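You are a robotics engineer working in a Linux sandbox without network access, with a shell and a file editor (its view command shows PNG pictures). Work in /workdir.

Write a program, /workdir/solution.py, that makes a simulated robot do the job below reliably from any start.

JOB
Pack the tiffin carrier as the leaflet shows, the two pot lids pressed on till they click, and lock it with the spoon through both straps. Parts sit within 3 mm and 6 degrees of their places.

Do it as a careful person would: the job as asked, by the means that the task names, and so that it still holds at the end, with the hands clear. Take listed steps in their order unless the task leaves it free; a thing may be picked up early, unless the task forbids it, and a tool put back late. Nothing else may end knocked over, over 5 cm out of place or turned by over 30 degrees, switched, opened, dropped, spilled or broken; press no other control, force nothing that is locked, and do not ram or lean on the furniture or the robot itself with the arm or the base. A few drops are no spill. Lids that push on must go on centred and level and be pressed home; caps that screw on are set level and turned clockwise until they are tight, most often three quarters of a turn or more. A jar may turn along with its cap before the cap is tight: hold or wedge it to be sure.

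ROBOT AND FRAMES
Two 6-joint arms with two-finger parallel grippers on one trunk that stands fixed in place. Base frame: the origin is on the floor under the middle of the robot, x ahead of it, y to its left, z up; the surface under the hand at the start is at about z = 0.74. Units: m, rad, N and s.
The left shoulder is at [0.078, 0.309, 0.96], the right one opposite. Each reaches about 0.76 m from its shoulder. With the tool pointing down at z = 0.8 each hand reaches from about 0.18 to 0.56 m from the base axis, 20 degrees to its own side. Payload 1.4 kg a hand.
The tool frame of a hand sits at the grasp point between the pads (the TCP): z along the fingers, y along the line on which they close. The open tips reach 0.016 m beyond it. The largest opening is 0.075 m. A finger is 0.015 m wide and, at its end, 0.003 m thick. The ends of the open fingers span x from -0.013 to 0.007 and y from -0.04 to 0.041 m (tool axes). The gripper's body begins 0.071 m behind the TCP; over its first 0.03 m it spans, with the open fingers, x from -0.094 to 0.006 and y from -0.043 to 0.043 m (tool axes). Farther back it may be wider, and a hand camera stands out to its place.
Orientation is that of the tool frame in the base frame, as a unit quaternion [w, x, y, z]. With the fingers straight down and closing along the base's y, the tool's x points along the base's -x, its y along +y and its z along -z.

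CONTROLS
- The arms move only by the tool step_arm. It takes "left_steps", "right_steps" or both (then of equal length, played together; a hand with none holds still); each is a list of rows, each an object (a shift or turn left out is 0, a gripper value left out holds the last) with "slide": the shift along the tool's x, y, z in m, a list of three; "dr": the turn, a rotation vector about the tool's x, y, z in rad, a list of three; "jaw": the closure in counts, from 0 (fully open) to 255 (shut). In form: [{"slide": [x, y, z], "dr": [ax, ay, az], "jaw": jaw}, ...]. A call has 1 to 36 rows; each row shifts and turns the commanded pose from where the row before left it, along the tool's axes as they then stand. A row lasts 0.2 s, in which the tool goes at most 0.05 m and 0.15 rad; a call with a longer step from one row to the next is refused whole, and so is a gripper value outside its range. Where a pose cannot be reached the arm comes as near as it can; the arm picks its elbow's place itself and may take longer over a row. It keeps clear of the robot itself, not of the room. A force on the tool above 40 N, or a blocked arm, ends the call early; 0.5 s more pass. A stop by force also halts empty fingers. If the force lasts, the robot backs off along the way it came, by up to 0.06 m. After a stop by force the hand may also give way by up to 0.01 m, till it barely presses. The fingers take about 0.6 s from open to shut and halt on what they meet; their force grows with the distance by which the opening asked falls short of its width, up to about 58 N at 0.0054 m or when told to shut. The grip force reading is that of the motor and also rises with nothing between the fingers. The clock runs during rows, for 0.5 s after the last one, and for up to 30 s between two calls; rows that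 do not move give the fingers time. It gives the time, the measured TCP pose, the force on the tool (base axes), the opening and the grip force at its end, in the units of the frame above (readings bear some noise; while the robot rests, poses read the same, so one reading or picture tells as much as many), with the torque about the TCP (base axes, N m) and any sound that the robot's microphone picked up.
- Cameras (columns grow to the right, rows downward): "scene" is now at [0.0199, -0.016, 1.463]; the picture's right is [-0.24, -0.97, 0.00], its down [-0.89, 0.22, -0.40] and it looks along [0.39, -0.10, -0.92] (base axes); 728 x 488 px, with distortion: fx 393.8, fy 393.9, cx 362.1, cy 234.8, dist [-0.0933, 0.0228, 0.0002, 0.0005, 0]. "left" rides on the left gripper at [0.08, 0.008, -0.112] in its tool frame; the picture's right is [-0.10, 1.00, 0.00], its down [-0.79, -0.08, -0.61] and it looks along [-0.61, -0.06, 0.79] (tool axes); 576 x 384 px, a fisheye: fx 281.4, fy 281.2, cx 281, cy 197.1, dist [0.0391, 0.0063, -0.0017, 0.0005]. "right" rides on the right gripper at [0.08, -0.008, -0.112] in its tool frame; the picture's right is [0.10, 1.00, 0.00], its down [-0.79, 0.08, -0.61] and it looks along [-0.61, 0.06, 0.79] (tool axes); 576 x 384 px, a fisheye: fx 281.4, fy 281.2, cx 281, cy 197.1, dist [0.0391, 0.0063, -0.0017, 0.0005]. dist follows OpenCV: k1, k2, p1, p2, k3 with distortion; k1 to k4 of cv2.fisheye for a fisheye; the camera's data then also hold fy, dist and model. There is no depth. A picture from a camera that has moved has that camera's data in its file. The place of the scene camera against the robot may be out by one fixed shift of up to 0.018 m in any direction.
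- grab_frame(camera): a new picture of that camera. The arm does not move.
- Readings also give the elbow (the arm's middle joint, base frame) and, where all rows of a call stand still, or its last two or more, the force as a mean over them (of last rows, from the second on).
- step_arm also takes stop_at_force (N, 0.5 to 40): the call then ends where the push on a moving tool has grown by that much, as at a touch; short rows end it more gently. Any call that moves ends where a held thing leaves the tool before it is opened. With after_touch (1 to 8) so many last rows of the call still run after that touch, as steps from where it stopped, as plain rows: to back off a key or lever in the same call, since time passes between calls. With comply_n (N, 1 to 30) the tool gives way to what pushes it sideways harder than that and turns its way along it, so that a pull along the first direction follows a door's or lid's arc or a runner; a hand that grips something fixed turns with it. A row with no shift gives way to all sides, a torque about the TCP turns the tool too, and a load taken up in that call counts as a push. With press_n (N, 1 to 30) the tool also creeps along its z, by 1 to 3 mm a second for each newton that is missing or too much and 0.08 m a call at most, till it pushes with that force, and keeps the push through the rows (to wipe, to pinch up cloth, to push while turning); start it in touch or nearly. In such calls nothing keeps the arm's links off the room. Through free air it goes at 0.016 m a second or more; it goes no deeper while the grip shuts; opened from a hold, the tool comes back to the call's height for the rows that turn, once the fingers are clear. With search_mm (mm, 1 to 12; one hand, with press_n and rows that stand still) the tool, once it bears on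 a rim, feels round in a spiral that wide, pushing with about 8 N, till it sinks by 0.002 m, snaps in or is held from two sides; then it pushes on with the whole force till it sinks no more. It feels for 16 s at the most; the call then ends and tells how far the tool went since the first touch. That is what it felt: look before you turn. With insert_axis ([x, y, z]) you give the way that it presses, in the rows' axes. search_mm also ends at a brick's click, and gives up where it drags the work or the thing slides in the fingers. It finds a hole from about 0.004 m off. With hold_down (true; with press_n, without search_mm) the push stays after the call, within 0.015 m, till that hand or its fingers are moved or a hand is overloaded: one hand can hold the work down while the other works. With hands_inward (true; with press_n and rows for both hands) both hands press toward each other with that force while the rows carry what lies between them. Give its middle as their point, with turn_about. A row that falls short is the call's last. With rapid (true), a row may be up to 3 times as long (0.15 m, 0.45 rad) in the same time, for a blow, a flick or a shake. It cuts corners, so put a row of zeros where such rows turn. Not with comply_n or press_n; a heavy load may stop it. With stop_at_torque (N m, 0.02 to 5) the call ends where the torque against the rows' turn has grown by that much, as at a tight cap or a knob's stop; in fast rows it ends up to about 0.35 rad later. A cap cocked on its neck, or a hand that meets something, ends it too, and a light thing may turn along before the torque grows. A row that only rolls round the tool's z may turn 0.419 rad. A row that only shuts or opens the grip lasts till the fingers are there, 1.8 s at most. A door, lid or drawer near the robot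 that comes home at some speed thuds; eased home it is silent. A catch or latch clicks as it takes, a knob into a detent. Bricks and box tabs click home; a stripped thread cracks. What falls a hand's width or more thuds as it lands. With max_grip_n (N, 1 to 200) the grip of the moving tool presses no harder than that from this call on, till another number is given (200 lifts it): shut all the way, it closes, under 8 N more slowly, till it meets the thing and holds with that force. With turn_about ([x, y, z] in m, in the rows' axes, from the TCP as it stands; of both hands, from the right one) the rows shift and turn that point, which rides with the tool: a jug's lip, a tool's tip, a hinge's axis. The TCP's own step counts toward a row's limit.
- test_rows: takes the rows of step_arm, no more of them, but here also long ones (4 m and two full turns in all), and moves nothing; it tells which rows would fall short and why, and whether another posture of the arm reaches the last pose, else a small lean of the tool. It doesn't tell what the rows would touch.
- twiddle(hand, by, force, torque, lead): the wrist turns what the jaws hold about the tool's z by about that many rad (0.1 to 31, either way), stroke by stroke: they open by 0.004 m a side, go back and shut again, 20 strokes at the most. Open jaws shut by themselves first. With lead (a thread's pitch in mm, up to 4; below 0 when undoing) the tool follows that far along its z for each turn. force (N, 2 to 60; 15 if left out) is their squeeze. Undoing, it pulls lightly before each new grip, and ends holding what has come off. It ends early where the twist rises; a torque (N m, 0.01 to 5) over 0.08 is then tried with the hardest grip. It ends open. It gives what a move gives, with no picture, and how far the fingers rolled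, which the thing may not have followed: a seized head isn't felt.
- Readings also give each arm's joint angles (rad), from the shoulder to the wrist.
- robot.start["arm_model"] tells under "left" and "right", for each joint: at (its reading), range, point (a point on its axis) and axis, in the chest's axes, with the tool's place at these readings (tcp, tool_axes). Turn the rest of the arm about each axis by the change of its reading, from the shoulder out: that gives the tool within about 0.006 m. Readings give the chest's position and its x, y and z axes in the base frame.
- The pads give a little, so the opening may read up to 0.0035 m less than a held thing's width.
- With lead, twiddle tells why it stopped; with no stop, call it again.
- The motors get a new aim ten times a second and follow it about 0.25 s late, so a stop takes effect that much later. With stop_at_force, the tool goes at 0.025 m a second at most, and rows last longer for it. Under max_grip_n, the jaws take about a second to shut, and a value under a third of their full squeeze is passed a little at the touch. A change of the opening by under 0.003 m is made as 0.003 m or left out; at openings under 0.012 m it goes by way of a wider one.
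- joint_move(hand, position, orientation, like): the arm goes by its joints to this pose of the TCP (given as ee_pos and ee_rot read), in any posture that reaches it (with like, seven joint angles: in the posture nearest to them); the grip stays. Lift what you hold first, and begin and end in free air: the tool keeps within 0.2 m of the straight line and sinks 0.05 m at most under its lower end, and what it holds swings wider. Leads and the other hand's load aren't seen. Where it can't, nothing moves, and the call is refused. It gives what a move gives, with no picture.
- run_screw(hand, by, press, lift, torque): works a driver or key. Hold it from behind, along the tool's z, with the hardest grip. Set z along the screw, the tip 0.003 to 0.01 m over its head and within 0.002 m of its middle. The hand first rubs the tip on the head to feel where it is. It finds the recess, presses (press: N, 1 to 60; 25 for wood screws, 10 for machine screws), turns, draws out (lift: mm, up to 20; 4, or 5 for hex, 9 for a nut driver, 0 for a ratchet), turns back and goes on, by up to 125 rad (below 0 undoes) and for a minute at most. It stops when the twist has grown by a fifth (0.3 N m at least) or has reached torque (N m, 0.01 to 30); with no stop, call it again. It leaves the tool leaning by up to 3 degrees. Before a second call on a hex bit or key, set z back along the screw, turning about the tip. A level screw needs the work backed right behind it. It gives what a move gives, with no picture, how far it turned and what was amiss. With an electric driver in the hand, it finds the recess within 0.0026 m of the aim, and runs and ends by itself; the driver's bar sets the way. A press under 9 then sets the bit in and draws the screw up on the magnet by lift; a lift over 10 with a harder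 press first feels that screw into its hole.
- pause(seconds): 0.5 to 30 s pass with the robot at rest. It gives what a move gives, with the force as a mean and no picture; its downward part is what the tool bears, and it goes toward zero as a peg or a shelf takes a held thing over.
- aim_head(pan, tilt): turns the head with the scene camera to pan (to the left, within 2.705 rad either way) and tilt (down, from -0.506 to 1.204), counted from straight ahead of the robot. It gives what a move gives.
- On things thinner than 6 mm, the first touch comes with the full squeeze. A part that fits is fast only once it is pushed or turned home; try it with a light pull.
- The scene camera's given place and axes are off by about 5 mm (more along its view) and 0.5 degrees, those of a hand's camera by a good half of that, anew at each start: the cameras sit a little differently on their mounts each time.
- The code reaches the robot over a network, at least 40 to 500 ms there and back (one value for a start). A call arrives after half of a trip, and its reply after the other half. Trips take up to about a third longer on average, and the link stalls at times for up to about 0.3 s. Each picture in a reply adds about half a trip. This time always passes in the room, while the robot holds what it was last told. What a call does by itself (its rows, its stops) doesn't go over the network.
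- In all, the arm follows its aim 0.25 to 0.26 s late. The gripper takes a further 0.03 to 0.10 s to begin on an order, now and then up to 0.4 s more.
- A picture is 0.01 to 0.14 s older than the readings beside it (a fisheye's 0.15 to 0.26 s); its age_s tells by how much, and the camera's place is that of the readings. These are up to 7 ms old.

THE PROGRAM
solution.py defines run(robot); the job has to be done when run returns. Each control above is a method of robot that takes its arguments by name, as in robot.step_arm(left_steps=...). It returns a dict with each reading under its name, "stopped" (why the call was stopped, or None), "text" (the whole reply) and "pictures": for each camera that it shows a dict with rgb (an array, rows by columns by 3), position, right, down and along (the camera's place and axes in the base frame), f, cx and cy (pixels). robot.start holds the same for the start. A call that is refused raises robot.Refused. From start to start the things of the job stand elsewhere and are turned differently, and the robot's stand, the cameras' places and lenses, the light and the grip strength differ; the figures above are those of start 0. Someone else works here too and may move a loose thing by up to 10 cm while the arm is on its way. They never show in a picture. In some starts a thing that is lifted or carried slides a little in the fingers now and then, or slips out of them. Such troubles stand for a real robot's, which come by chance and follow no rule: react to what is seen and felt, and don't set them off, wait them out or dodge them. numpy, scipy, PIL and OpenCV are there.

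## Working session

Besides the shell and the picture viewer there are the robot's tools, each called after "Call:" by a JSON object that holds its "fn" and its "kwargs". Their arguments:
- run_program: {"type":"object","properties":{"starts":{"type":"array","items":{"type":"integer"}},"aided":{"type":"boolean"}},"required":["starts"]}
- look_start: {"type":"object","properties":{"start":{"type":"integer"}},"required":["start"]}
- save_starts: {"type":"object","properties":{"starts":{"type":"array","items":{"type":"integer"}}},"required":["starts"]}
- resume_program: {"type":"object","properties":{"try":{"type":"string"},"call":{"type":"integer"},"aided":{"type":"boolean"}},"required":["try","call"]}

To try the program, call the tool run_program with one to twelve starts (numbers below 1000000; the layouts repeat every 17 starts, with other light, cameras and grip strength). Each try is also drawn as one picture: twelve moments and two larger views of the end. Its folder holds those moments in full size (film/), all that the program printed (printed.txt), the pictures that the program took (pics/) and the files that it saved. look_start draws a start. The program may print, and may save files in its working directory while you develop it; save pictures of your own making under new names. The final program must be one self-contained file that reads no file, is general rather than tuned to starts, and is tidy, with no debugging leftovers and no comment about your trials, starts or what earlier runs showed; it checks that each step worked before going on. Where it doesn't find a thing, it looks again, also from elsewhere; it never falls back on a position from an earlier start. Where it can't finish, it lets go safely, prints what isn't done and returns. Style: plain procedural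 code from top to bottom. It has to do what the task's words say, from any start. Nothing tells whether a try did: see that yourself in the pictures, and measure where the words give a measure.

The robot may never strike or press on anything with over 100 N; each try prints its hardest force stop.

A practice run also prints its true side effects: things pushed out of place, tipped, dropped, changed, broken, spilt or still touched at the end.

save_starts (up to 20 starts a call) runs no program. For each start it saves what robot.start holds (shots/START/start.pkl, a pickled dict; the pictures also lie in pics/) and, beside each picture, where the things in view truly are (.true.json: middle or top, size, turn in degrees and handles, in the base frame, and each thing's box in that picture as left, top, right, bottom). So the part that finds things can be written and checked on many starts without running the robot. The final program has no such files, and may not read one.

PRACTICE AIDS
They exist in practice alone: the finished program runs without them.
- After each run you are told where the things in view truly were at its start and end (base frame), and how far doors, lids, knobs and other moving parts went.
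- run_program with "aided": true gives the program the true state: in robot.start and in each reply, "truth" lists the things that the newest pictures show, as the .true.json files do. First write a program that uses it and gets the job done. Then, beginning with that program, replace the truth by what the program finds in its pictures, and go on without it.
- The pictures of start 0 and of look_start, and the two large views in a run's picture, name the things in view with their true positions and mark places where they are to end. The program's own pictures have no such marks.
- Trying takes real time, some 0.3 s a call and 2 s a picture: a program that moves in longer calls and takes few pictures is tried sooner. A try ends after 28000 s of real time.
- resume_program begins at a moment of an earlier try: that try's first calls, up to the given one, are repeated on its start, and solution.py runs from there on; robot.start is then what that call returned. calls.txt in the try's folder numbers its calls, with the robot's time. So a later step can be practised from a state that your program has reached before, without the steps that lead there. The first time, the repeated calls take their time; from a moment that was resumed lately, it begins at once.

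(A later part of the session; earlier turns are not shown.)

```bash
cd /workdir; cat src/p7_work.py
```

```text
# ---------------------------------------------------------------- the parts' ways into the carrier
# A stop on a part's way: the thing it is reckoned from, the place on that and the tolerance (mm).
# The last stop is where the part is to stay. Tiers and the top lid enter between the straps from
# the side, so that they cannot catch on the straps' tips.

def stop(reference, place, tolerance):
    return dict(reference=reference, pose=shift(*np.array(place) * MM), tolerance=np.array(tolerance) * MM)


def straight_down(reference, heights, y=0, short=1.8):
    """From a loose stop to a fine one just above an opening, and on into it."""
    tolerances = [(2.5, 2.5, 4), (0.8, 0.8, 1.5)] + [(2, 2, 3)] * (len(heights) - 3) + [(2, 2, short)]
    return [stop(reference, (0, y, z), tolerance) for z, tolerance in zip(heights, tolerances)]


def spoon_way():
    """Fine stops just before each strap, and short steps all along."""
    xs = (156.5, 146.5, 125, 103, 81, 59, 36, 25.5, 14)
    return [stop('frame', (178, 0, 212), (3, 1.5, 1.5))] + [
        stop('frame', (x, 0, 208.5), (1.2, 0.7, 0.6) if x in (156.5, 36) else (2.5, 1.2, 1.2)) for x in xs]


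def tier_way(below):
    z = 3.5 if below == 'frame' else 45
    return [stop('frame', (0, 58, 240), (8, 8, 8)), stop('frame', (0, 58, 200), (3, 6, 4)), stop('frame', (0, 24, 198.5), (1.5, 3, 1.5)),
            stop('frame', (0, 0, 198.5), (2.5, 2, 3)), stop('frame', (0, 0, 180), (3, 3, 5)),
            stop(below, (0, 0, z + 8.5), (0.7, 0.7, 2)), stop(below, (0, 0, z), (2, 2, 1.8))]


def inner_lid_way(tier):
    return [stop('frame', (0, 0, 238), (3, 3, 4))] + straight_down(tier, (0, 55, 44, 27.8))[1:]


WAYS = {'rice tier': tier_way('frame'), 'inner lid 1': inner_lid_way('rice tier'),
        'curry tier': tier_way('rice tier'), 'inner lid 2': inner_lid_way('curry tier'),
        'chapati tier': tier_way('curry tier'), 'inner lid 3': inner_lid_way('chapati tier'),
        'empty tier': tier_way('chapati tier'),
        'red pot': straight_down('empty tier', (68, 20, 8.8), 25.3), 'green pot': straight_down('empty tier', (68, 20, 8.8), -25.3),
        'red lid': straight_down('red pot', (66, 29.5, 19), short=3),
        'green lid': straight_down('green pot', (66, 29.5, 19), short=3),
        'top lid': [stop('frame', (0, 55, 240), (8, 8, 8)), stop('frame', (0, 55, 204), (1.5, 6, 3)),
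                    stop('empty tier', (0, 0, 55), (0.8, 0.8, 1.5)), stop('empty tier', (0, 0, 44.5), (2, 2, 2))],
        'handle': straight_down('frame', (245, 231, 220, 207)),
        'spoon': spoon_way()}


def rise_of(name):
    """How far above its grasp a hand comes and goes."""
    return max(60, SHAPES[name]['height'] - SHAPES[name]['hold'][2] + 25) * MM


def table_way(name, spot, yaw):
    """The way down onto a spot of the table."""
    T = shift(*spot) @ turn('z', yaw)
    drop = max(0, 10 - SHAPES[name]['hold'][2]) * MM
    return [dict(stop('table', (0, 0, 0), (4, 4, 4.5)), pose=shift(z=z) @ T) for z in (rise_of(name), drop)]


def poses_of(way):
    return np.array([pose_of(at['reference']) @ at['pose'] for at in way])


def like(name, T, near):
    """The likeness of a part's pose T whose heading is closest to that of the pose near."""
    angle = heading(inverse(T) @ near)
    return T @ turn('z', angle - wrap(angle, SHAPES[name]['period']) if 'period' in SHAPES[name] else angle)


def goal_at(name, at):
    return like(name, poses_of([at])[0], pose_of(name))


def miss_at(name, at):
    """How far a part is off a stop: its shift and turn in the stop's axes."""
    goal = poses_of([at])[0]
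    return to_six(inverse(goal) @ like(name, pose_of(name), goal))


def plan(name, way):
    """The next leg for a part: along its way or, where no grasp serves well, to a spot between."""
    picks = options(name, shift(z=np.array([rise_of(name), 0])) @ pose_of(name))
    puts = options(name, poses_of(way), HANDS if way[-1]['reference'] == 'table' else ('right',))
    best = dict(best_leg(picks, puts), way=way)
    total, between, DETOUR = best['cost'], [], 4 if name == 'spoon' else 1
    if total > DETOUR + picks['least'].min() + puts['least'].min():
        for spot in free_spots(name, HANDOVER, 10):
            for yaw in np.arange(0, SHAPES[name].get('period', 0.1) - 0.01, np.pi / 6):
                down = table_way(name, spot, yaw)
                middle = options(name, poses_of(down))
                between.append((DETOUR + pair_bounds(picks, middle).min() + pair_bounds(middle, puts).min(), middle, down))
    for bound, middle, down in sorted(between, key=lambda entry: entry[0])[:15]:
        if bound < total - 0.5:
            second = best_leg(middle, puts, total - DETOUR)['cost']
            first = best_leg(picks, middle, total - DETOUR - second) if second < np.inf else dict(cost=np.inf)
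            if DETOUR + first['cost'] + second < total:
                best, total = dict(first, way=down), DETOUR + first['cost'] + second
    if total == np.inf:
        raise Trouble(f'no hand can take the {name} to its place')
    return best


HANDOVER = (0.33, 0.0)

# ---------------------------------------------------------------- picking up and putting down

def weight_of(name):
    return (0, 0, -9.81 * SHAPES[name]['mass'])


def absent(fit):
    return fit is not None and fit['share'] < 0.4 and len(fit['edges']) > 20


def holding(hand, name):
    return arms[hand]['gap'] == 0 and abs(arms[hand]['width'] / MM - SHAPES[name]['thickness']) < 5 and arms[hand]['width'] > 1.2 * MM


def pick(robot, hand, name, grasp):
    """Takes a part by a grasp (the tool's pose on the part) and lifts it."""
    shape, hold = SHAPES[name], shift(*(grasp @ PINCH)[:3, 3])
    park(robot, OTHER[hand])
    go(robot, hand, readings_for(hand, shift(z=rise_of(name)) @ pose_of(name) @ grasp), opening(name))
    fit = look(robot, hand).get(name)
    for rise, tolerance in ((rise_of(name) - 0.03, spread(2.5, 4, 2, 2)), (0, spread(1.8, 1.4, 1.5, 1.5))):
        if fit is not None and not fit['good']:
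            raise Trouble(f'the {name} is not where it was')
        slide(robot, hand, [shift(z=rise) @ pose_of(name) @ grasp])
        fit = look(robot, hand).get(name)
        if not settle(robot, hand, inverse(grasp) @ hold, shift(z=rise) @ pose_of(name) @ hold, tolerance, 3):
            fit = look(robot, hand).get(name)
    if absent(fit):
        raise Trouble(f'the {name} is not between the fingers')
    fingers(robot, hand, 0, max_grip_n=shape.get('grip', 200))
    if not holding(hand, name):
        raise Trouble(f'the fingers missed the {name}')
    set_thing(name, hand, relative(name, hand), spread(2, 1.5, 1.5, 2))
    arms[hand]['load_at'] = apply(relative(name, hand), UP[None] * 0.3 * shape['height'] * MM)[0]
    look(robot, hand)
    slide(robot, hand, [shift(z=0.008) @ pose_of(hand)], load=weight_of(name))
    slide(robot, hand, [shift(z=0.055) @ pose_of(hand)])
    doubt(name, spread(1.5, 1.5, 2, 1.5))
    look(robot, hand)
    if not holding(hand, name):
        raise Trouble(f'the {name} has slipped out')


def tool_for(hand, name, T):
    """The tool's pose that brings the part in the hand to the pose T."""
    return T @ inverse(relative(name, hand))


def look_inside(robot, hand, way):
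    """A look while a part may be touching the carrier and shifting it; the spoon may even tip it."""
    if way[-1]['reference'] != 'table':
        doubt('frame', spread(0.6, 0.1, 0.2, 0.6) + (0, 0, 0, 0, 0.6 * DEG * (way is WAYS['spoon']), 0))
    return look(robot, hand)


def strap_tips():
    return apply(pose_of('frame'), block_points((-60, 60), (0,), (215,)))


def nose_of(name):
    return shift(SHAPES[name].get('nose', 0) * MM)


def step_toward(hand, name, goal, tolerance, looseness=1):
    """The joint step that brings the leading point of the part in the hand to where it is at the pose goal."""
    nose, slender = nose_of(name), 0.5 if name == 'spoon' else 1
    turns = np.array([1 * DEG, 1 * DEG, max(0.8 * DEG, 15 * tolerance[1]) if 'period' in SHAPES[name] else 0.3])
    return best_step(hand, inverse(pose_of(hand)) @ like(name, pose_of(name), goal) @ nose, goal @ nose,
                     np.r_[tolerance, turns * slender * looseness])


def align(robot, hand, name, way, at):
    """Nudges and looks in turn till the part in the hand is at a stop."""
    for _ in range(4):
        for count in range(4):
            step = step_toward(hand, name, poses_of([at])[0], at['tolerance'])
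            if not step.any():
                break
            nudge(robot, hand, step)
        if count == 0:
            return
        look_inside(robot, hand, way)
        if way[-1]['reference'] != 'table' and np.linalg.norm(strap_tips() - room['tips'], axis=1).max() > 0.007:
            raise Trouble('the carrier is being pushed')


def advance(robot, hand, name, way, start, end, last):
    """Goes from one stop to the next, if near by the joints that keep the line best; tells whether the part got there."""
    for beyond in (0.002 * last, 0.003):
        a, b = poses_of([start, end])
        line = unit((inverse(b) @ a)[:3, 3])
        goal = b @ shift(*-beyond * line)
        if np.linalg.norm(goal[:3, 3] - pose_of(name)[:3, 3]) > 0.026:
            slide(robot, hand, [tool_for(hand, name, like(name, goal, pose_of(name)))])
        else:
            nudge(robot, hand, step_toward(hand, name, goal, (0.5 + 2 * line ** 2) * MM, 1.5), free=False)
        look_inside(robot, hand, way)
        note('step', name, end)
        if not holding(hand, name):
            raise Trouble(f'the {name} has slipped out')
        if miss_at(name, end)[:3] @ line < max(end['tolerance'] @ line ** 2, 0 if last else 0.004):
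            return True
    return False


TAPS = [(0, 0), (1.3, 0), (0, -1.3), (-1.3, 0), (0, 1.3), (1.8, -1.8), (1.8, 1.8), (-1.8, 1.8), (-1.8, -1.8), (0, 0)]


def follow(robot, hand, name, way):
    """Leads a part from stop to stop; where it is held up, it goes back and tries a little to the side."""
    offset = np.zeros(3)
    for index in range(len(way) - 1):
        a, b = poses_of(way[index:index + 2])
        across = np.delete(np.eye(3), np.argmax(np.abs(inverse(b) @ a)[:3, 3]), 0)
        for aside in offset + np.array(TAPS) * MM @ across:
            start, end = [dict(at, pose=at['pose'] @ shift(*aside)) for at in way[index:index + 2]]
            align(robot, hand, name, way, start)
            note('aligned', name, way[index])
            if index == len(way) - 2 or name == 'spoon' and index == 1:
                checkpoint(robot, name + ' hover')
            if advance(robot, hand, name, way, start, end, index == len(way) - 2):
                offset = aside
                break
            note('BLOCKED', name, end)
            slide(robot, hand, [tool_for(hand, name, goal_at(name, start))])
            look_inside(robot, hand, way)
        else:
            raise Trouble(f'the {name} does not go in')


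def put(robot, hand, name, way, end):
    """Takes the part in the hand along its way; end is the likeness in which it is to arrive."""
    go(robot, hand, readings_for(hand, tool_for(hand, name, like(name, poses_of(way)[0], end))))
    verdict = look_inside(robot, hand, way)
    if way[-1]['reference'] != 'table' and not any(verdict[part]['good'] for part in verdict if part == 'frame' or packed(part)):
        raise Trouble('the carrier is not where it was')
    room['tips'], arms[hand]['clicked'] = strap_tips(), False
    try:
        follow(robot, hand, name, way)
        if 'pot' in way[-1]['reference']:
            press(robot, hand, name, way)
    except Trouble:
        back_out(robot, hand, name, way)
        raise


def press(robot, hand, name, way):
    """Presses a pot's lid harder and harder, till it clicks."""
    for force in (8, 14, 19, 24, 29, 34):
        if not arms[hand]['clicked']:
            drive(robot, hand, arms[hand]['q'][None], 0.02, (0, 0, force))
            note(f'press {force}', name, way[-1])
    drive(robot, hand, arms[hand]['q'][None], load=(0, 0, 0))
    if not arms[hand]['clicked']:
        raise Trouble(f'the {name} does not click')


def back_out(robot, hand, name, way):
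    """Goes back along a way to its first stop, without turning the hand."""
    places, here = poses_of(way)[:, :3, 3], pose_of(name)[:3, 3]
    passed = np.argmin(rod_distance(here[None], places[:-1], places[1:]))
    slide(robot, hand, [shift(*place - here) @ pose_of(hand) for place in places[passed::-1]], 0.04)


def let_go(robot, hand, name, way):
    at = way[-1]
    if np.abs(arms[hand]['load']).max() > 1.5:
        drive(robot, hand, arms[hand]['q'][None], load=(0, 0, 0))
    arms[hand]['load'] = np.zeros(3)
    fingers(robot, hand, opening(name))
    set_thing(name, at['reference'], like(name, relative(name, at['reference']), at['pose']), spread(1.5, 1.5, 1.2, 1.5))
    above = max(rise_of(name), -np.diff(poses_of(way)[[0, -1], 2, 3])[0])
    for up in (0.025, above - 0.025):
        slide(robot, hand, [shift(z=up) @ pose_of(hand)], 0.08)
        look_inside(robot, hand, way)
        note('left', name, at)
    for flat in ('frame', name):
        if things[flat]['carrier'] == 'table':
            lay_flat(flat)


def carry(robot, name, way):
    """Takes a part along a way or, where it has to change grasps, to a spot between."""
    leg = plan(name, way)
    hand = leg['hand']
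    print('=====', name, hand, round(leg['cost'], 1), 'lean %.0f' % (tilt(leg['grasp'] @ DOWN) / DEG), leg['grasp'][:3, 3] / MM,
          leg['way'][-1]['reference'], leg['end'][:2, 3] / MM)
    set_turned(name, inverse(pose_of(name)) @ leg['start'])
    pick(robot, hand, name, leg['grasp'])
    print('  in hand', to_six(leg['grasp'] @ relative(name, hand)) * (1e3, 1e3, 1e3, 57, 57, 57), arms[hand]['width'])
    SHAPES[name]['raised'] = 0
    put(robot, hand, name, leg['way'], leg['end'])
    let_go(robot, hand, name, leg['way'])


# ---------------------------------------------------------------- after a mishap

def set_aside(robot, hand, name):
    """Stands the part in the hand on a free spot of the table."""
    grasp, best = inverse(relative(name, hand)), (np.inf, None, None)
    for spot in free_spots(name, pose_of(name)[:2, 3], 12):
        for yaw in np.arange(0, SHAPES[name].get('period', 0.1) - 0.01, np.pi / 6):
            way = table_way(name, spot, yaw)
            cost, end = full_cost(options(name, poses_of(way), (hand,), grasp), (HANDS.index(hand), 0))
            best = min(best, (cost, way, end), key=lambda entry: entry[0])
    if best[1] is None:
        raise Trouble(f'no room to set the {name} down')
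    put(robot, hand, name, *best[1:])
    let_go(robot, hand, name, best[1])


def recover(robot, name):
    """Frees the hands and finds the part again."""
    for hand in SIDE:
        held = things[name]['carrier'] == hand and holding(hand, name)
        if not held and arms[hand]['gap'] == 0:
            arms[hand]['load'] = np.zeros(3)
            fingers(robot, hand, opening(name))
        if travel(arms[hand]['q'], PARKED) > 0.03:
            slide(robot, hand, [shift(z=0.05) @ pose_of(hand)])
        if held:
            inspect(robot, 'scene')
            set_aside(robot, hand, name)
    if things[name]['carrier'] in SIDE:
        set_thing(name, 'table', shift(*pose_of(name)[:2, 3]) @ turn('z', heading(pose_of(name))), spread(8, 0.2, 0.1, 8))
    for hand in SIDE:
        park(robot, hand)
    inspect(robot, 'scene')


# ---------------------------------------------------------------- the job

def packed(name):
    return name in things and things[name]['carrier'] in SHAPES


def siting():
    """The next errand for standing the frame where the right hand works best: straps nearly in line with that arm."""
    out = pose_of('frame')[:2, 3] - SHOULDER['right'][:2, 3]
    skew = wrap(np.arctan2(out[1], out[0]) - 168 * DEG - heading(pose_of('frame')), np.pi)
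    reach, angle = grid(np.arange(0.335, 0.4, 0.005), np.arange(0, 56, 1) * DEG)
    spots = SHOULDER['right'][:2, 3] + reach[:, None] * np.c_[np.cos(angle), np.sin(angle)]
    fixed = (cdist(spots, room['clutter'][:, :2]) - room['clutter'][:, 3]).min(1) - 0.062
    nearest = np.argmin(np.linalg.norm(spots - pose_of('frame')[:2, 3], axis=1))
    if abs(skew) < 8 * DEG and np.linalg.norm(spots[nearest] - pose_of('frame')[:2, 3]) < 0.012 and fixed[nearest] > 0.07:
        if np.cos(np.arctan2(out[1], out[0]) - heading(pose_of('frame'))) > 0:
            set_turned('frame', turn('z', np.pi))
        return None
    gaps = {name: cdist(spots, apply(pose_of(name), SHAPES[name]['points'])[:, :2]).min(1) - 0.062 for name in things if name != 'frame'}
    costs = ((reach - 0.36) / 0.035) ** 2 + (angle - 0.5) ** 2 + 30 * np.maximum(0, 1 - fixed / 0.1)
    for name, gap in gaps.items():
        costs += np.where(gap < 0.012, 30 if name == 'spoon' else 2.5, np.maximum(0, 1.5 - gap / 0.016))
    best = np.argmin(costs)
    for name, gap in gaps.items():
        if gap[best] < 0.012:
            T = pose_of(name)
            return name, table_way(name, free_spots(name, T[:2, 3], 1, [(*spots[best], TABLE, 0.075)])[0], heading(T))
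    return 'frame', table_way('frame', spots[best], angle[best] - 168 * DEG)


def next_errand():
    """The next part to be moved, and its way; parts that later ones hide are no longer looked for."""
    done = list(itertools.takewhile(packed, WAYS))
    for i, name in enumerate(done):
        things[name]['covered'] = any(later in TIERS + ('top lid',) for later in done[i + 1:])
    name = list(WAYS)[len(done)]
    return (None if done else siting()) or (name, WAYS[name])


def pack(robot):
    mishaps = 0
    while not packed('spoon'):
        checkpoint(robot, 'errand')
        inspect(robot, 'scene')
        find_missing(robot)
        name, way = next_errand()
        try:
            carry(robot, name, way)
        except Trouble as trouble:
            print(f'Mishap with the {name}: {trouble}.')
            mishaps += 1
            if mishaps > 3:
                raise
            recover(robot, name)


def note(*a):
    pass


def checkpoint(*a):
    pass
```

```bash
cd /workdir; cat src/p6_find.py; cat devrun.py; cat build.sh tools/ed.py tools/tr.sh
```

```text
# ---------------------------------------------------------------- finding the parts

PLAN_X, PLAN_Y = np.arange(0.14, 0.8, 0.002), np.arange(-0.78, 0.62, 0.002)
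KINDS = [TIERS, INNER_LIDS] + [(name,) for name in SHAPES if name not in TIERS + INNER_LIDS]


def plan_view(xs, ys, z):
    return np.stack(np.meshgrid(xs, ys, [z], indexing='ij'), -1)[:, :, 0]


def pixels(picture, points):
    """Where points of the room lie in a picture, and which of them it shows."""
    X = apply(inverse(camera_located(picture)[0]), points)
    uv = project(picture, X).reshape(-1, points.shape[-2], 2)
    return uv, (sample(picture['clear'], uv) > 0) & (X[..., 2] > 0)


def add_hues(picture):
    """Notes for each pixel the logarithms of red and green over blue, less the table's, and if it shows the table."""
    logs = np.log(picture['image'] + 2)
    logs[..., :2] -= logs[..., 2:]
    uv, shown = pixels(picture, block_points(range(200, 600, 10), range(-500, 500, 10), (1000 * TABLE,)))
    tones = sample(logs, uv)[shown]
    logs -= np.median(tones[tones[:, 0] <= np.median(tones[:, 0])], 0)
    picture['hues'] = logs[..., :2].copy()
    picture['table'] = (np.abs(logs - (0.02, 0.01, -0.2)) < (0.15, 0.09, 0.65)).all(-1).astype(np.uint8)


def merit(picture, name, fit):
    """How well a fit bears out that the part stands there on the table: outline, colour and surroundings."""
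    if not fit['found']:
        return 0
    shape, T = SHAPES[name], camera_located(picture)[0] @ fit['pose']
    uv, shown = pixels(picture, apply(T, shape['patch']))
    shown &= sample(picture['image'], uv).max(-1) < 245
    hue = np.array(shape.get('hue', STEEL_HUE))
    off = np.median(sample(picture['hues'], uv)[shown], 0) - hue if shown.mean() > 0.5 else 0.2 * hue
    uv, shown = pixels(picture, apply(T, ring_points(shape['radius'] + 14, (-shape.get('raised', 0),))))
    bare = sample(picture['table'], uv)[shown].sum() / (shown.sum() + 1)
    return fit['found'] / (len(fit['edges']) + 4) - 1.5 * (off @ off) / (hue @ hue) - 1.5 * max(0, 0.45 - bare)


def rough_places(picture, name, count):
    """Where on the table the level outline of a part best fits a picture that is laid flat."""
    shape = SHAPES[name]
    edges = shape['edges'][(shape['edges'][:, 16] > 0) & (shape['edges'][:, 8] == 1)]
    edges = edges[edges[:, 2] == np.median(edges[:, 2])]
    ground = shape.get('raised', 0) * MM + TABLE
    uv, shown = pixels(picture, plan_view(PLAN_X, PLAN_Y, ground + edges[0, 2]))
    flat = cv2.GaussianBlur(sample(picture['image'], uv) @ edges[0, 12:15].astype(np.float32), (0, 0), 0.8)
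    slope = np.stack(np.gradient(flat), -1)
    slope *= shown[..., None]
    slope /= np.linalg.norm(slope, axis=-1, keepdims=True) + 4
    half = int(shape['radius']) // 2 + 2
    slope = cv2.copyMakeBorder(slope, half, half, half, half, cv2.BORDER_CONSTANT)
    yaws = np.arange(0, shape['period'], 3 * DEG) if shape['girth'] < shape['radius'] / 2 else [0]
    best, best_yaw = np.full(flat.shape, -np.inf), np.zeros(flat.shape)
    for yaw in yaws:
        turned, stencil = moved(edges, turn('z', yaw)), np.zeros((2 * half + 1, 2 * half + 1, 2), np.float32)
        np.add.at(stencil, tuple((turned[:, :2] / 0.002 + half).round().astype(int).T), -turned[:, 9:11])
        score = cv2.matchTemplate(slope, stencil, cv2.TM_CCORR) / len(edges)
        best, best_yaw = np.maximum(best, score), np.where(score > best, yaw, best_yaw)
    places = []
    while len(places) < count and best.max() > 0.15:
        i, j = np.unravel_index(np.argmax(best), best.shape)
        places.append(shift(PLAN_X[i], PLAN_Y[j], ground) @ turn('z', best_yaw[i, j]))
        best[max(0, i - 10):i + 11, max(0, j - 10):j + 11] = 0
    return places


def sighting(picture, name, place, in_view):
    """The fit of a part from a rough place, with the best of all its headings."""
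    shape, sigma = SHAPES[name], spread(3, 0.2, 0.1, 2)
    sigma[2] += 0.3 * np.sqrt(np.diag(belief['P'])[AT['scene']][2]) * (picture['camera'] == 'scene')
    fit = refit(picture, name, place, sigma, in_view)
    if 'period' in shape and fit['found']:
        headings = fit['place'] @ turn('z', np.arange(0, 2 * np.pi, DEG))
        fit = max((refit(picture, name, guess, sigma, in_view) for guess in likeliest(picture, name, headings, shape['edges'], 3)),
                  key=lambda other: other['found'])
    return fit


def overlap(name, T, other, place):
    """Whether two parts would stand on each other."""
    spines = [apply(pose, block_points(np.linspace(-1, 1, 9) * (SHAPES[part]['radius'] - SHAPES[part]['girth']), [0], [0]))
              for part, pose in ((name, T), (other, place))]
    return cdist(spines[0][:, :2], spines[1][:, :2]).min() < 0.75 * (SHAPES[name]['girth'] + SHAPES[other]['girth']) * MM


def search(picture, verdict, names):
    """Looks all over the table for the named parts, and enters each where it fits better than it did."""
    in_view = blockers(picture['camera'])
    in_view = ({name: back for name, back in in_view[0].items() if name not in names}, in_view[1])
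    taken = {name: pose_of(name) for name in in_view[0] if things[name]['carrier'] == 'table'}
    offers = [(merit(picture, name, verdict[name]) + 0.08, name, pose_of(name), None) for name in names if name in verdict]
    offers += [(0, name, pose_of(name), None) for name in names if name in things and name not in verdict]
    for kind in KINDS:
        sought = [name for name in kind if name in names]
        for place in rough_places(picture, kind[0], len(kind) + 4) if sought else ():
            if not any(overlap(kind[0], place, *other) for other in taken.items()):
                fit = sighting(picture, kind[0], place, in_view)
                if fit['found'] and len(fit['edges']) > 0.7 * facing(SHAPES[kind[0]]['edges'], fit['pose']).sum():
                    offers += [(merit(picture, name, fit), name, fit['place'], fit) for name in sought]
    note_offers(offers)
    for worth, name, place, fit in sorted(offers, key=lambda offer: -offer[0]):
        if name in taken or (fit and worth < SHAPES[name].get('sure', 0.55)) or any(overlap(name, place, *other) for other in taken.items()):
            continue
        taken[name] = place
        if fit:
            enter(picture, name, place)
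    for name in set(names) - set(taken):
        things.pop(name, None)


def enter(picture, name, place):
    """Takes a part into the filter at the place where a picture shows it."""
    T = upright(inverse(pose_of('table')) @ place)
    T[2, 3] = SHAPES[name].get('raised', 0) * MM
    set_thing(name, 'table', T, spread(15, 0.2, 0.1, 4 if 'period' in SHAPES[name] else 0.01))
    fit = match(picture, SHAPES[name]['edges'], located(name), blockers(picture['camera']))
    if convincing(fit):
        absorb(fit)


# ---------------------------------------------------------------- whatever else stands on the table

MAP_X, MAP_Y, MAP_Z = np.arange(0.21, 0.95, 0.01), np.arange(-0.9, 0.8, 0.01), TABLE + np.arange(0, 0.3, 0.01)


def carve(picture, solid):
    """Clears the cells of the room through which a picture shows the table or a known part."""
    eye, sight = camera_located(picture)[0], 0.7 if picture['camera'] in SIDE else 1.5
    free = cv2.morphologyEx(picture['table'], cv2.MORPH_CLOSE, np.ones((2, 2))) * np.float32(sight)
    for name in things:
        top = apply(pose_of(name), np.vstack([SHAPES[name]['points'], SHAPES[name]['edges'][:, :3]]))
        X = apply(inverse(eye), np.vstack([top, top * (1, 1, 0) + TABLE * UP]))
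        if X[:, 2].min() > 0.03:
            hull, far = cv2.convexHull(project(picture, X).round().astype(np.int32)), np.linalg.norm(X, axis=1).max()
            patch = cv2.fillConvexPoly(np.zeros_like(free), hull, min(sight, far + 0.03))
            free = np.maximum(free, cv2.dilate(patch, np.ones((9, 9))))
    free = cv2.erode(free * picture['clear'], cv2.getStructuringElement(cv2.MORPH_ELLIPSE, (9, 9)))
    for level, z in zip(solid, MAP_Z):
        cells = plan_view(MAP_X, MAP_Y, z)
        uv, shown = pixels(picture, cells)
        level &= ~(shown & (np.linalg.norm(cells - eye[:3, 3], axis=-1) < sample(free, uv)))


def map_room(solid):
    """Keeps the surface of what is left standing on the table, and the wall at the table's right end."""
    room['wall'] = MAP_Y[np.argmax((~solid[0]).sum(0) > 8)]
    solid[:3] = np.maximum.accumulate(solid[2::-1])[::-1]
    solid = np.minimum.accumulate(solid)
    k, i, j = np.nonzero(solid & ~binary_erosion(solid, border_value=1) & (MAP_Y > room['wall'] + 0.03))
    kept = (k < 5) | ((k + i + j) % 2 == 0)
    rest = apply(pose_of('spoon'), block_points(np.linspace(-58, 48, 12), (-11, 11), (0,)))
    room['clutter'] = balls(np.vstack([np.c_[MAP_X[i], MAP_Y[j], MAP_Z[k]][kept], rest]), 0.004)


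# ---------------------------------------------------------------- looking around

VIEWS = [(hand, x, y * SIDE[hand], yaw * SIDE[hand]) for hand in ('right', 'left')
         for x, y, yaw in ((0.28, 0.44, -0.25), (0.3, 0.33, 0.35), (0.42, 0.22, 0), (0.3, 0.1, -0.7))]


def inspect(robot, camera, thorough=False):
    """Takes a picture and searches it for the parts that are missing or no longer where they were."""
    picture = picture_of(robot, camera)
    if camera in SIDE:
        study_fingers(picture)
    verdict = study(picture)
    add_hues(picture)
    doubted = [name for name in verdict if things[name]['carrier'] == 'table' and (thorough or not verdict[name]['good'])]
    search(picture, verdict, missing() + doubted)
    return picture


def missing():
    return [name for name in SHAPES if name not in things]


def view_from(robot, view, thorough=False):
    hand, x, y, yaw = view
    park(robot, OTHER[hand])
    go(robot, hand, readings_for(hand, shift(x, y, 1.05) @ pointing(yaw, 0.08)), 0.075)
    return inspect(robot, hand, thorough)


def find_missing(robot):
    """Looks from the head and then from one viewpoint after another, till every part has been seen."""
    for aside in (0, 0.05):
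        for hand in SIDE:
            if missing():
                park(robot, hand)
        if missing():
            inspect(robot, 'scene')
        for hand, x, y, yaw in VIEWS:
            if missing():
                view_from(robot, (hand, x + aside, y, yaw - 6 * aside * SIDE[hand]))
    if missing():
        raise Trouble('not found: ' + ', '.join(missing()))


def survey(robot):
    """Finds the parts and maps all else, with the hands above anything that may stand on the table."""
    room.update(ground=0.98, wall=-0.63, clutter=np.zeros((0, 4)))
    for hand in SIDE:
        slide(robot, hand, [shift(z=max(0.01, 1.06 - pose_of(hand)[2, 3])) @ pose_of(hand)], 0.15)
    for hand in SIDE:
        park(robot, hand)
    robot.aim_head(pan=-0.05, tilt=1.1)
    inspect(robot, 'scene')
    solid = np.ones((len(MAP_Z), len(MAP_X), len(MAP_Y)), bool)
    for view in VIEWS:
        carve(view_from(robot, view, thorough=True), solid)
    park(robot, 'left')
    find_missing(robot)
    carve(inspect(robot, 'scene'), solid)
    map_room(solid)
    room['ground'] = TABLE + 0.04


def note_offers(offers):
    pass
"""dev only: logging, overlays, truth initialisation, checkpoints"""
import sys,os,time,pickle,glob,json,traceback
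sys.path.insert(0,'/workdir'); sys.path.insert(0,'/workdir/tools')
os.environ['OMP_NUM_THREADS']='1'; os.environ['OPENBLAS_NUM_THREADS']='1'
import numpy as np, cv2
cv2.setNumThreads(1)
import core as C
from core import *
from dev import draw,label,layout,truth_list,NAMES
from rec import Rec
np.set_printoptions(precision=1,suppress=True,linewidth=200)
U=np.r_[[1e3]*3,[1/DEG]*3]
N={'pic':0}
def fm(v,d=1): return '['+' '.join(f'{x:.{d}f}' for x in v)+']'
def hook(robot,overlay=True,first=0):
    R=Rec(robot); R.n=first; st=C.study; sd=C.send
    os.makedirs('ov',exist_ok=True); SF=open('states.pkl','wb')
    def study(p,*a,**k):
        before=pickle.dumps((dict(belief,P=belief['P'].astype(np.float32)),arms,things))
        v=st(p,*a,**k); N['pic']+=1
        pickle.dump((R.n,p['camera'],before,{n:(f['pose'],f['good'],f['share'],things[n]['carrier']) for n,f in v.items()}),SF); SF.flush()
        print(f"   p[{R.n}] {p['camera']}",' '.join(f"{a[:3]}{a[-1]}{'' if f['good'] else '!'}:{f['share']:.2f}/{f['surprise']:.0f}" for a,f in v.items() if not f['good'] or f['surprise']>8 or things[a]['carrier']!='table' or a=='frame'),flush=True)
        if overlay: cv2.imwrite(f"ov/{R.n:04d}{p['camera'][0]}.jpg",label(draw(p,v,1.5),f"{p['camera']} call {R.n}"),[cv2.IMWRITE_JPEG_QUALITY,85])
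        return v
    def send(robot,hand,rows,**k):
        r=sd(robot,hand,rows,**k); a=arms[hand]
        txt=r['text']; snd=[l for l in txt.split('\n') if 'sound' in l.lower() or 'hear' in l.lower() or 'short' in l.lower() or 'click' in l.lower()]
        print(f"   m[{R.n}] t={r['t']:.0f} {hand[0]} rows {len(rows)} miss {fm((a['q']-a.get('wanted',a['q']))*1e3,0)} bias {fm(a['bias']*1e3,0)} w {a['width']*1e3:.1f} F {fm(r[hand+'_force'])}",*snd,flush=True)
        return r
    def note(tag,name,at):
        print(f"  {tag}[{R.n}] {name} @{at['reference'][:5]} {at['pose'][0,3]*1e3:.0f},{at['pose'][2,3]*1e3:.0f}: {fm(miss_at(name,at)*U)} +-{fm(uncertainty(name,at['reference'])[:5]*U[:5])}",flush=True)
    def checkpoint(robot,name): save(R,name.replace(' ','_'))
    en=C.enter
    def enter(p,name,place):
        if name in things: print(f"  REENTER[{R.n}] {name} {p['camera']} moved {fm((place[:2,3]-pose_of(name)[:2,3])*1e3,0)} turned {wrap(heading(place)-heading(pose_of(name)),SHAPES[name].get('period',1e-9))/DEG:.0f}",flush=True)
        en(p,name,place)
    C.enter=enter; C.study=study; C.send=send; C.note=note; C.checkpoint=checkpoint
    return R
def which_layout(robot):
    p=np.array(robot.start['right_ee_pos']+robot.start['left_ee_pos'])
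    return int(np.argmin([np.abs(p-np.array(o['right_ee_pos']+o['left_ee_pos'])).sum() for o in (pickle.load(open(f'/workdir/shots/{s}/start.pkl','rb')) for s in range(17))]))
def save(R,name):
    pickle.dump((belief,arms,things,dict(room,raised=SHAPES['spoon']['raised'])),open(f'ck_{R.n}.pkl','wb')); print(f' == checkpoint {name} at call {R.n}')
def load(path):
    for d,s in zip((belief,arms,things,room),pickle.load(open(path,'rb'))): d.clear(); d.update(s)
    SHAPES['spoon']['raised']=room.get('raised',13)
def six(T): return to_six(T)*U
def truth_init(lay):
    items=layout(lay)
    for n,T in truth_list(items).items(): set_thing(n,'table',T,spread(1,0.2,0.1,1 if 'period' in SHAPES[n] else 0.01))
    F=pose_of('frame')
    if np.sin(heading(F)+0.5)>0: set_turned('frame',turn('z',np.pi))
    cl=[]
    for t in items:
        if NAMES.get(t['name'],t['name']) in SHAPES or t['name'] in ('inner lid','tiffin leaflet','spoon rest') or 'centre' not in t or t['centre'][1]>0.8: continue
        s=np.array(t['size'])/2
        P=np.column_stack(grid(*[np.linspace(-a,a,int(2*a/0.02)+2) for a in s])); cl.append(apply(shift(*t['centre'])@turn('z',t['yaw']*DEG),P))
    far=max(0.63,max(pose_of(n)[0,3]+0.07 for n in things if -0.42<pose_of(n)[1,3]<0.0))
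    cl.append(block_points((far*1e3,),np.arange(-430,0,20),np.arange(740,1010,20)))
    room['clutter']=balls(np.vstack(cl),0.005)
def first_survey(robot,start):
    for h,s in SIDE.items():
        p=prepare(start['pictures'][h],h); study_fingers(p); C.study(p)
    for h,s in SIDE.items():
        for y,yaw in ((0.12,-0.7),(0.33,0.3)):
            go(robot,h,readings_for(h,shift(0.3,y*s,1.03)@pointing(yaw*s,0.25))); p=picture_of(robot,h); study_fingers(p); C.study(p)
        park(robot,h)
#!/bin/sh
cd /workdir; cat src/p[0-9]*.py > core.py
def sub(f,a,b):
    f='/workdir/src/'+f; s=open(f).read(); assert s.count(a)==1,(f,s.count(a),a); open(f,'w').write(s.replace(a,b))
def between(f,a,z,b):
    """replaces from a up to (not including) z"""
    f='/workdir/src/'+f; s=open(f).read(); assert s.count(a)==1,(f,s.count(a),a); i=s.index(a); j=s.index(z,i+1) if z else len(s); open(f,'w').write(s[:i]+b+s[j:])
#!/bin/sh
# tr.sh run from to [m]: trace between calls
f=$(ls -d /workdir/runs/$1*)/trace.txt
awk -v a=$2 -v b=$3 -v m=$4 '{ if (match($0,/\[[0-9]+\]/)) n=substr($0,RSTART+1,RLENGTH-2)+0; if (n>=a && n<=b && (m=="m" || $1 !~ /^m\[/ || $0 ~ /heard/)) print }' $f | sed 's/bias \[[^]]*\] //; s/ +-\[.*//; s/ rows / /' | cut -c1-150
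```

```bash
cd /workdir/tools; export OMP_NUM_THREADS=1; ./tr.sh 019 712 745 m; ls ../runs/019_start32/ov | tail -30 | tr '\n' ' '; cat ov.py z1.py
```

```text
   p[712] right topd:0.97/0 hane!:0.39/3
  left[712] handle @frame 0,207: [-0.3 -0.9 -0.8 -0.9 -1.3 0.3]
 == checkpoint errand at call 712
   p[713] scene topd:0.88/0 hane:0.86/8 frae:0.93/4
===== spoon right 4.1 lean 16 [71.5 -2.5 10.7] frame [ 359.5 -137.6]
   m[714] t=1221 r 25 miss [2 0 2 1 -4 -2] w 40.9 F [-0.1 0.5 0.9]
   p[715] right frae:0.97/1
   m[716] t=1223 r 8 miss [0 2 -2 7 -1 1] w 40.9 F [-0.5 -0.5 1.5]
   p[717] right 
   m[718] t=1226 r 8 miss [-3 2 9 -4 -3 0] w 40.9 F [1.3 -0.2 1.8]
   p[719] right 
   m[720] t=1227 r 3 miss [3 -0 -4 11 -3 0] w 40.9 F [0.1 -0.5 0.0]
   m[721] t=1229 r 3 miss [2 -1 5 -16 -5 0] w 40.9 F [3.9 -1.1 0.6]
   m[722] t=1230 r 3 miss [3 2 -4 16 6 1] w 40.9 F [-1.7 0.6 -0.6]
   p[723] right 
   m[724] t=1232 r 3 miss [3 -3 -2 15 9 -0] w 5.0 F [1.4 -0.7 -0.3]
Mishap with the spoon: the fingers missed the spoon.
   m[725] t=1233 r 3 miss [3 -3 -2 15 9 -0] w 40.9 F [-0.1 0.1 -0.4]
   m[726] t=1236 r 10 miss [1 -7 13 -8 -1 0] w 40.9 F [0.0 -0.3 -1.1]
   m[727] t=1243 r 30 miss [3 11 -11 4 -1 -5] w 75.0 F [0.9 -1.5 1.1]
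   p[728] scene topd:0.95/0 hane:0.87/1 frae:0.90/1 spon!:0.53/0
  REENTER[728] spoon scene moved [2 -1] turned 2
 == checkpoint errand at call 728
   p[729] scene topd:0.93/0 hane:0.83/1 frae:0.90/1
===== spoon right 1.8 lean 25 [75.2 -1.1 10.1] table [330.  90.]
   m[730] t=1257 r 31 miss [-1 1 -5 10 -1 1] w 40.9 F [-2.9 0.6 0.4]
   p[731] right spon!:0.34/2 frae:0.84/0
Mishap with the spoon: the spoon is not where it was.
   m[732] t=1262 r 18 miss [0 -22 160 -27 1 1] w 40.9 F [2.4 0.0 -1.8]
   m[733] t=1269 r 32 miss [2 1 -0 7 0 -2] w 75.0 F [1.0 -0.8 0.9]
   p[734] scene topd:0.95/0 hane:0.87/0 frae:0.90/0
 == checkpoint errand at call 734
   p[735] scene topd:0.93/0 hane:0.83/0 frae:0.93/0
===== spoon right 1.8 lean 25 [75.2 -1.1 10.1] table [330.  90.]
   m[736] t=1280 r 31 miss [0 1 -5 10 1 3] w 40.9 F [-0.8 0.7 0.7]
   p[737] right spon!:0.38/5 frae:0.81/1
Mishap with the spoon: the spoon is not where it was.
   m[738] t=1285 r 18 miss [-0 -8 123 -4 0 3] w 40.9 F [0.2 -0.2 -1.7]
   m[739] t=1292 r 32 miss [-2 3 -2 -10 -3 -2] w 75.0 F [1.3 -1.7 1.8]
   p[740] scene topd:0.95/0 hane:0.82/0 frae:0.90/0
 == checkpoint errand at call 740
   p[741] scene topd:0.95/0 hane:0.79/0 frae:0.90/0
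===== spoon right 1.8 lean 25 [75.2 -1.1 10.1] table [330.  90.]
   m[742] t=1303 r 31 miss [2 14 -40 11 3 1] w 40.9 F [-2.6 0.5 0.6]
   p[743] right spon!:0.33/2 frae:0.82/0
Mishap with the spoon: the spoon is not where it was.
Traceback (most recent call last):
  File "solution.py", line 12, in run
    pack(robot)
    ~~~~^^^^^^^
  File "/workdir/core.py", line 1943, in pack
    carry(robot, name, way)
    ~~~~~^^^^^^^^^^^^^^^^^^
  File "/workdir/core.py", line 1854, in carry
    pick(robot, hand, name, leg['grasp'])
    ~~~~^^^^^^^^^^^^^^^^^^^^^^^^^^^^^^^^^
  File "/workdir/core.py", line 1688, in pick
    raise Trouble(f'the {name} is not where it was')
core.Trouble: the spoon is not where it was
0674r.jpg 0676r.jpg 0678r.jpg 0680r.jpg 0683r.jpg 0685r.jpg 0687r.jpg 0689r.jpg 0691r.jpg 0695r.jpg 0700r.jpg 0702r.jpg 0705r.jpg 0707r.jpg 0710r.jpg 0712r.jpg 0713s.jpg 0715r.jpg 0717r.jpg 0719r.jpg 0723r.jpg 0728s.jpg 0729s.jpg 0731r.jpg 0734s.jpg 0735s.jpg 0737r.jpg 0740s.jpg 0741s.jpg 0743r.jpg from dev import *
# ov.py run[_start] calls... : sheet of overlays
run=glob.glob(f'/workdir/runs/{sys.argv[1]}*')[0]; ims=[]; sc=1.0
for a in sys.argv[2:]:
    if a.startswith('x'): sc=float(a[1:]); continue
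    for f in sorted(glob.glob(f'{run}/ov/{int(a):04d}*.jpg')): ims.append(cv2.resize(cv2.imread(f),None,fx=sc,fy=sc,interpolation=cv2.INTER_AREA))
sheet(ims)
from dev import *
# z1.py run name calls... : zoomed crops round a part, bare and with the fit
run,name=sys.argv[1:3]; calls=[int(a) for a in sys.argv[3:] if a[0] not in 'xb']; sc=([float(a[1:]) for a in sys.argv[3:] if a[0]=='x']+[3])[0]; ims=[]
for n,cam,pic,before,res in states(run):
    if n in calls:
        restore(before); p=prepare(pic,cam); v=study(p)
        T=inverse(camera_located(p)[0])@pose_of(name); uv=project(p,apply(T,SHAPES[name]['edges'][:,:3])); lo=np.maximum(uv.min(0)-14,0).astype(int); hi=(uv.max(0)+14).astype(int)
        for vv in ([{}] if 'b' in sys.argv else [])+[{k:f for k,f in v.items()}]:
            q=dict(p,camera='scene'); q.pop('clear'); im=draw(q,vv,sc)[int(lo[1]*sc):int(hi[1]*sc),int(lo[0]*sc):int(hi[0]*sc)]
            ims.append(label(im[::-1,::-1].copy() if cam!='scene' else im.copy(),f"{n} {v[name]['share']:.2f} {v[name]['found']:.0f}/{len(v[name]['edges'])}" if name in v else n))
sheet(ims)
```

```bash
cd /workdir/tools; export OMP_NUM_THREADS=1; python ov.py 019 717 719 723 731 x0.9
```

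```text
(no output)
```

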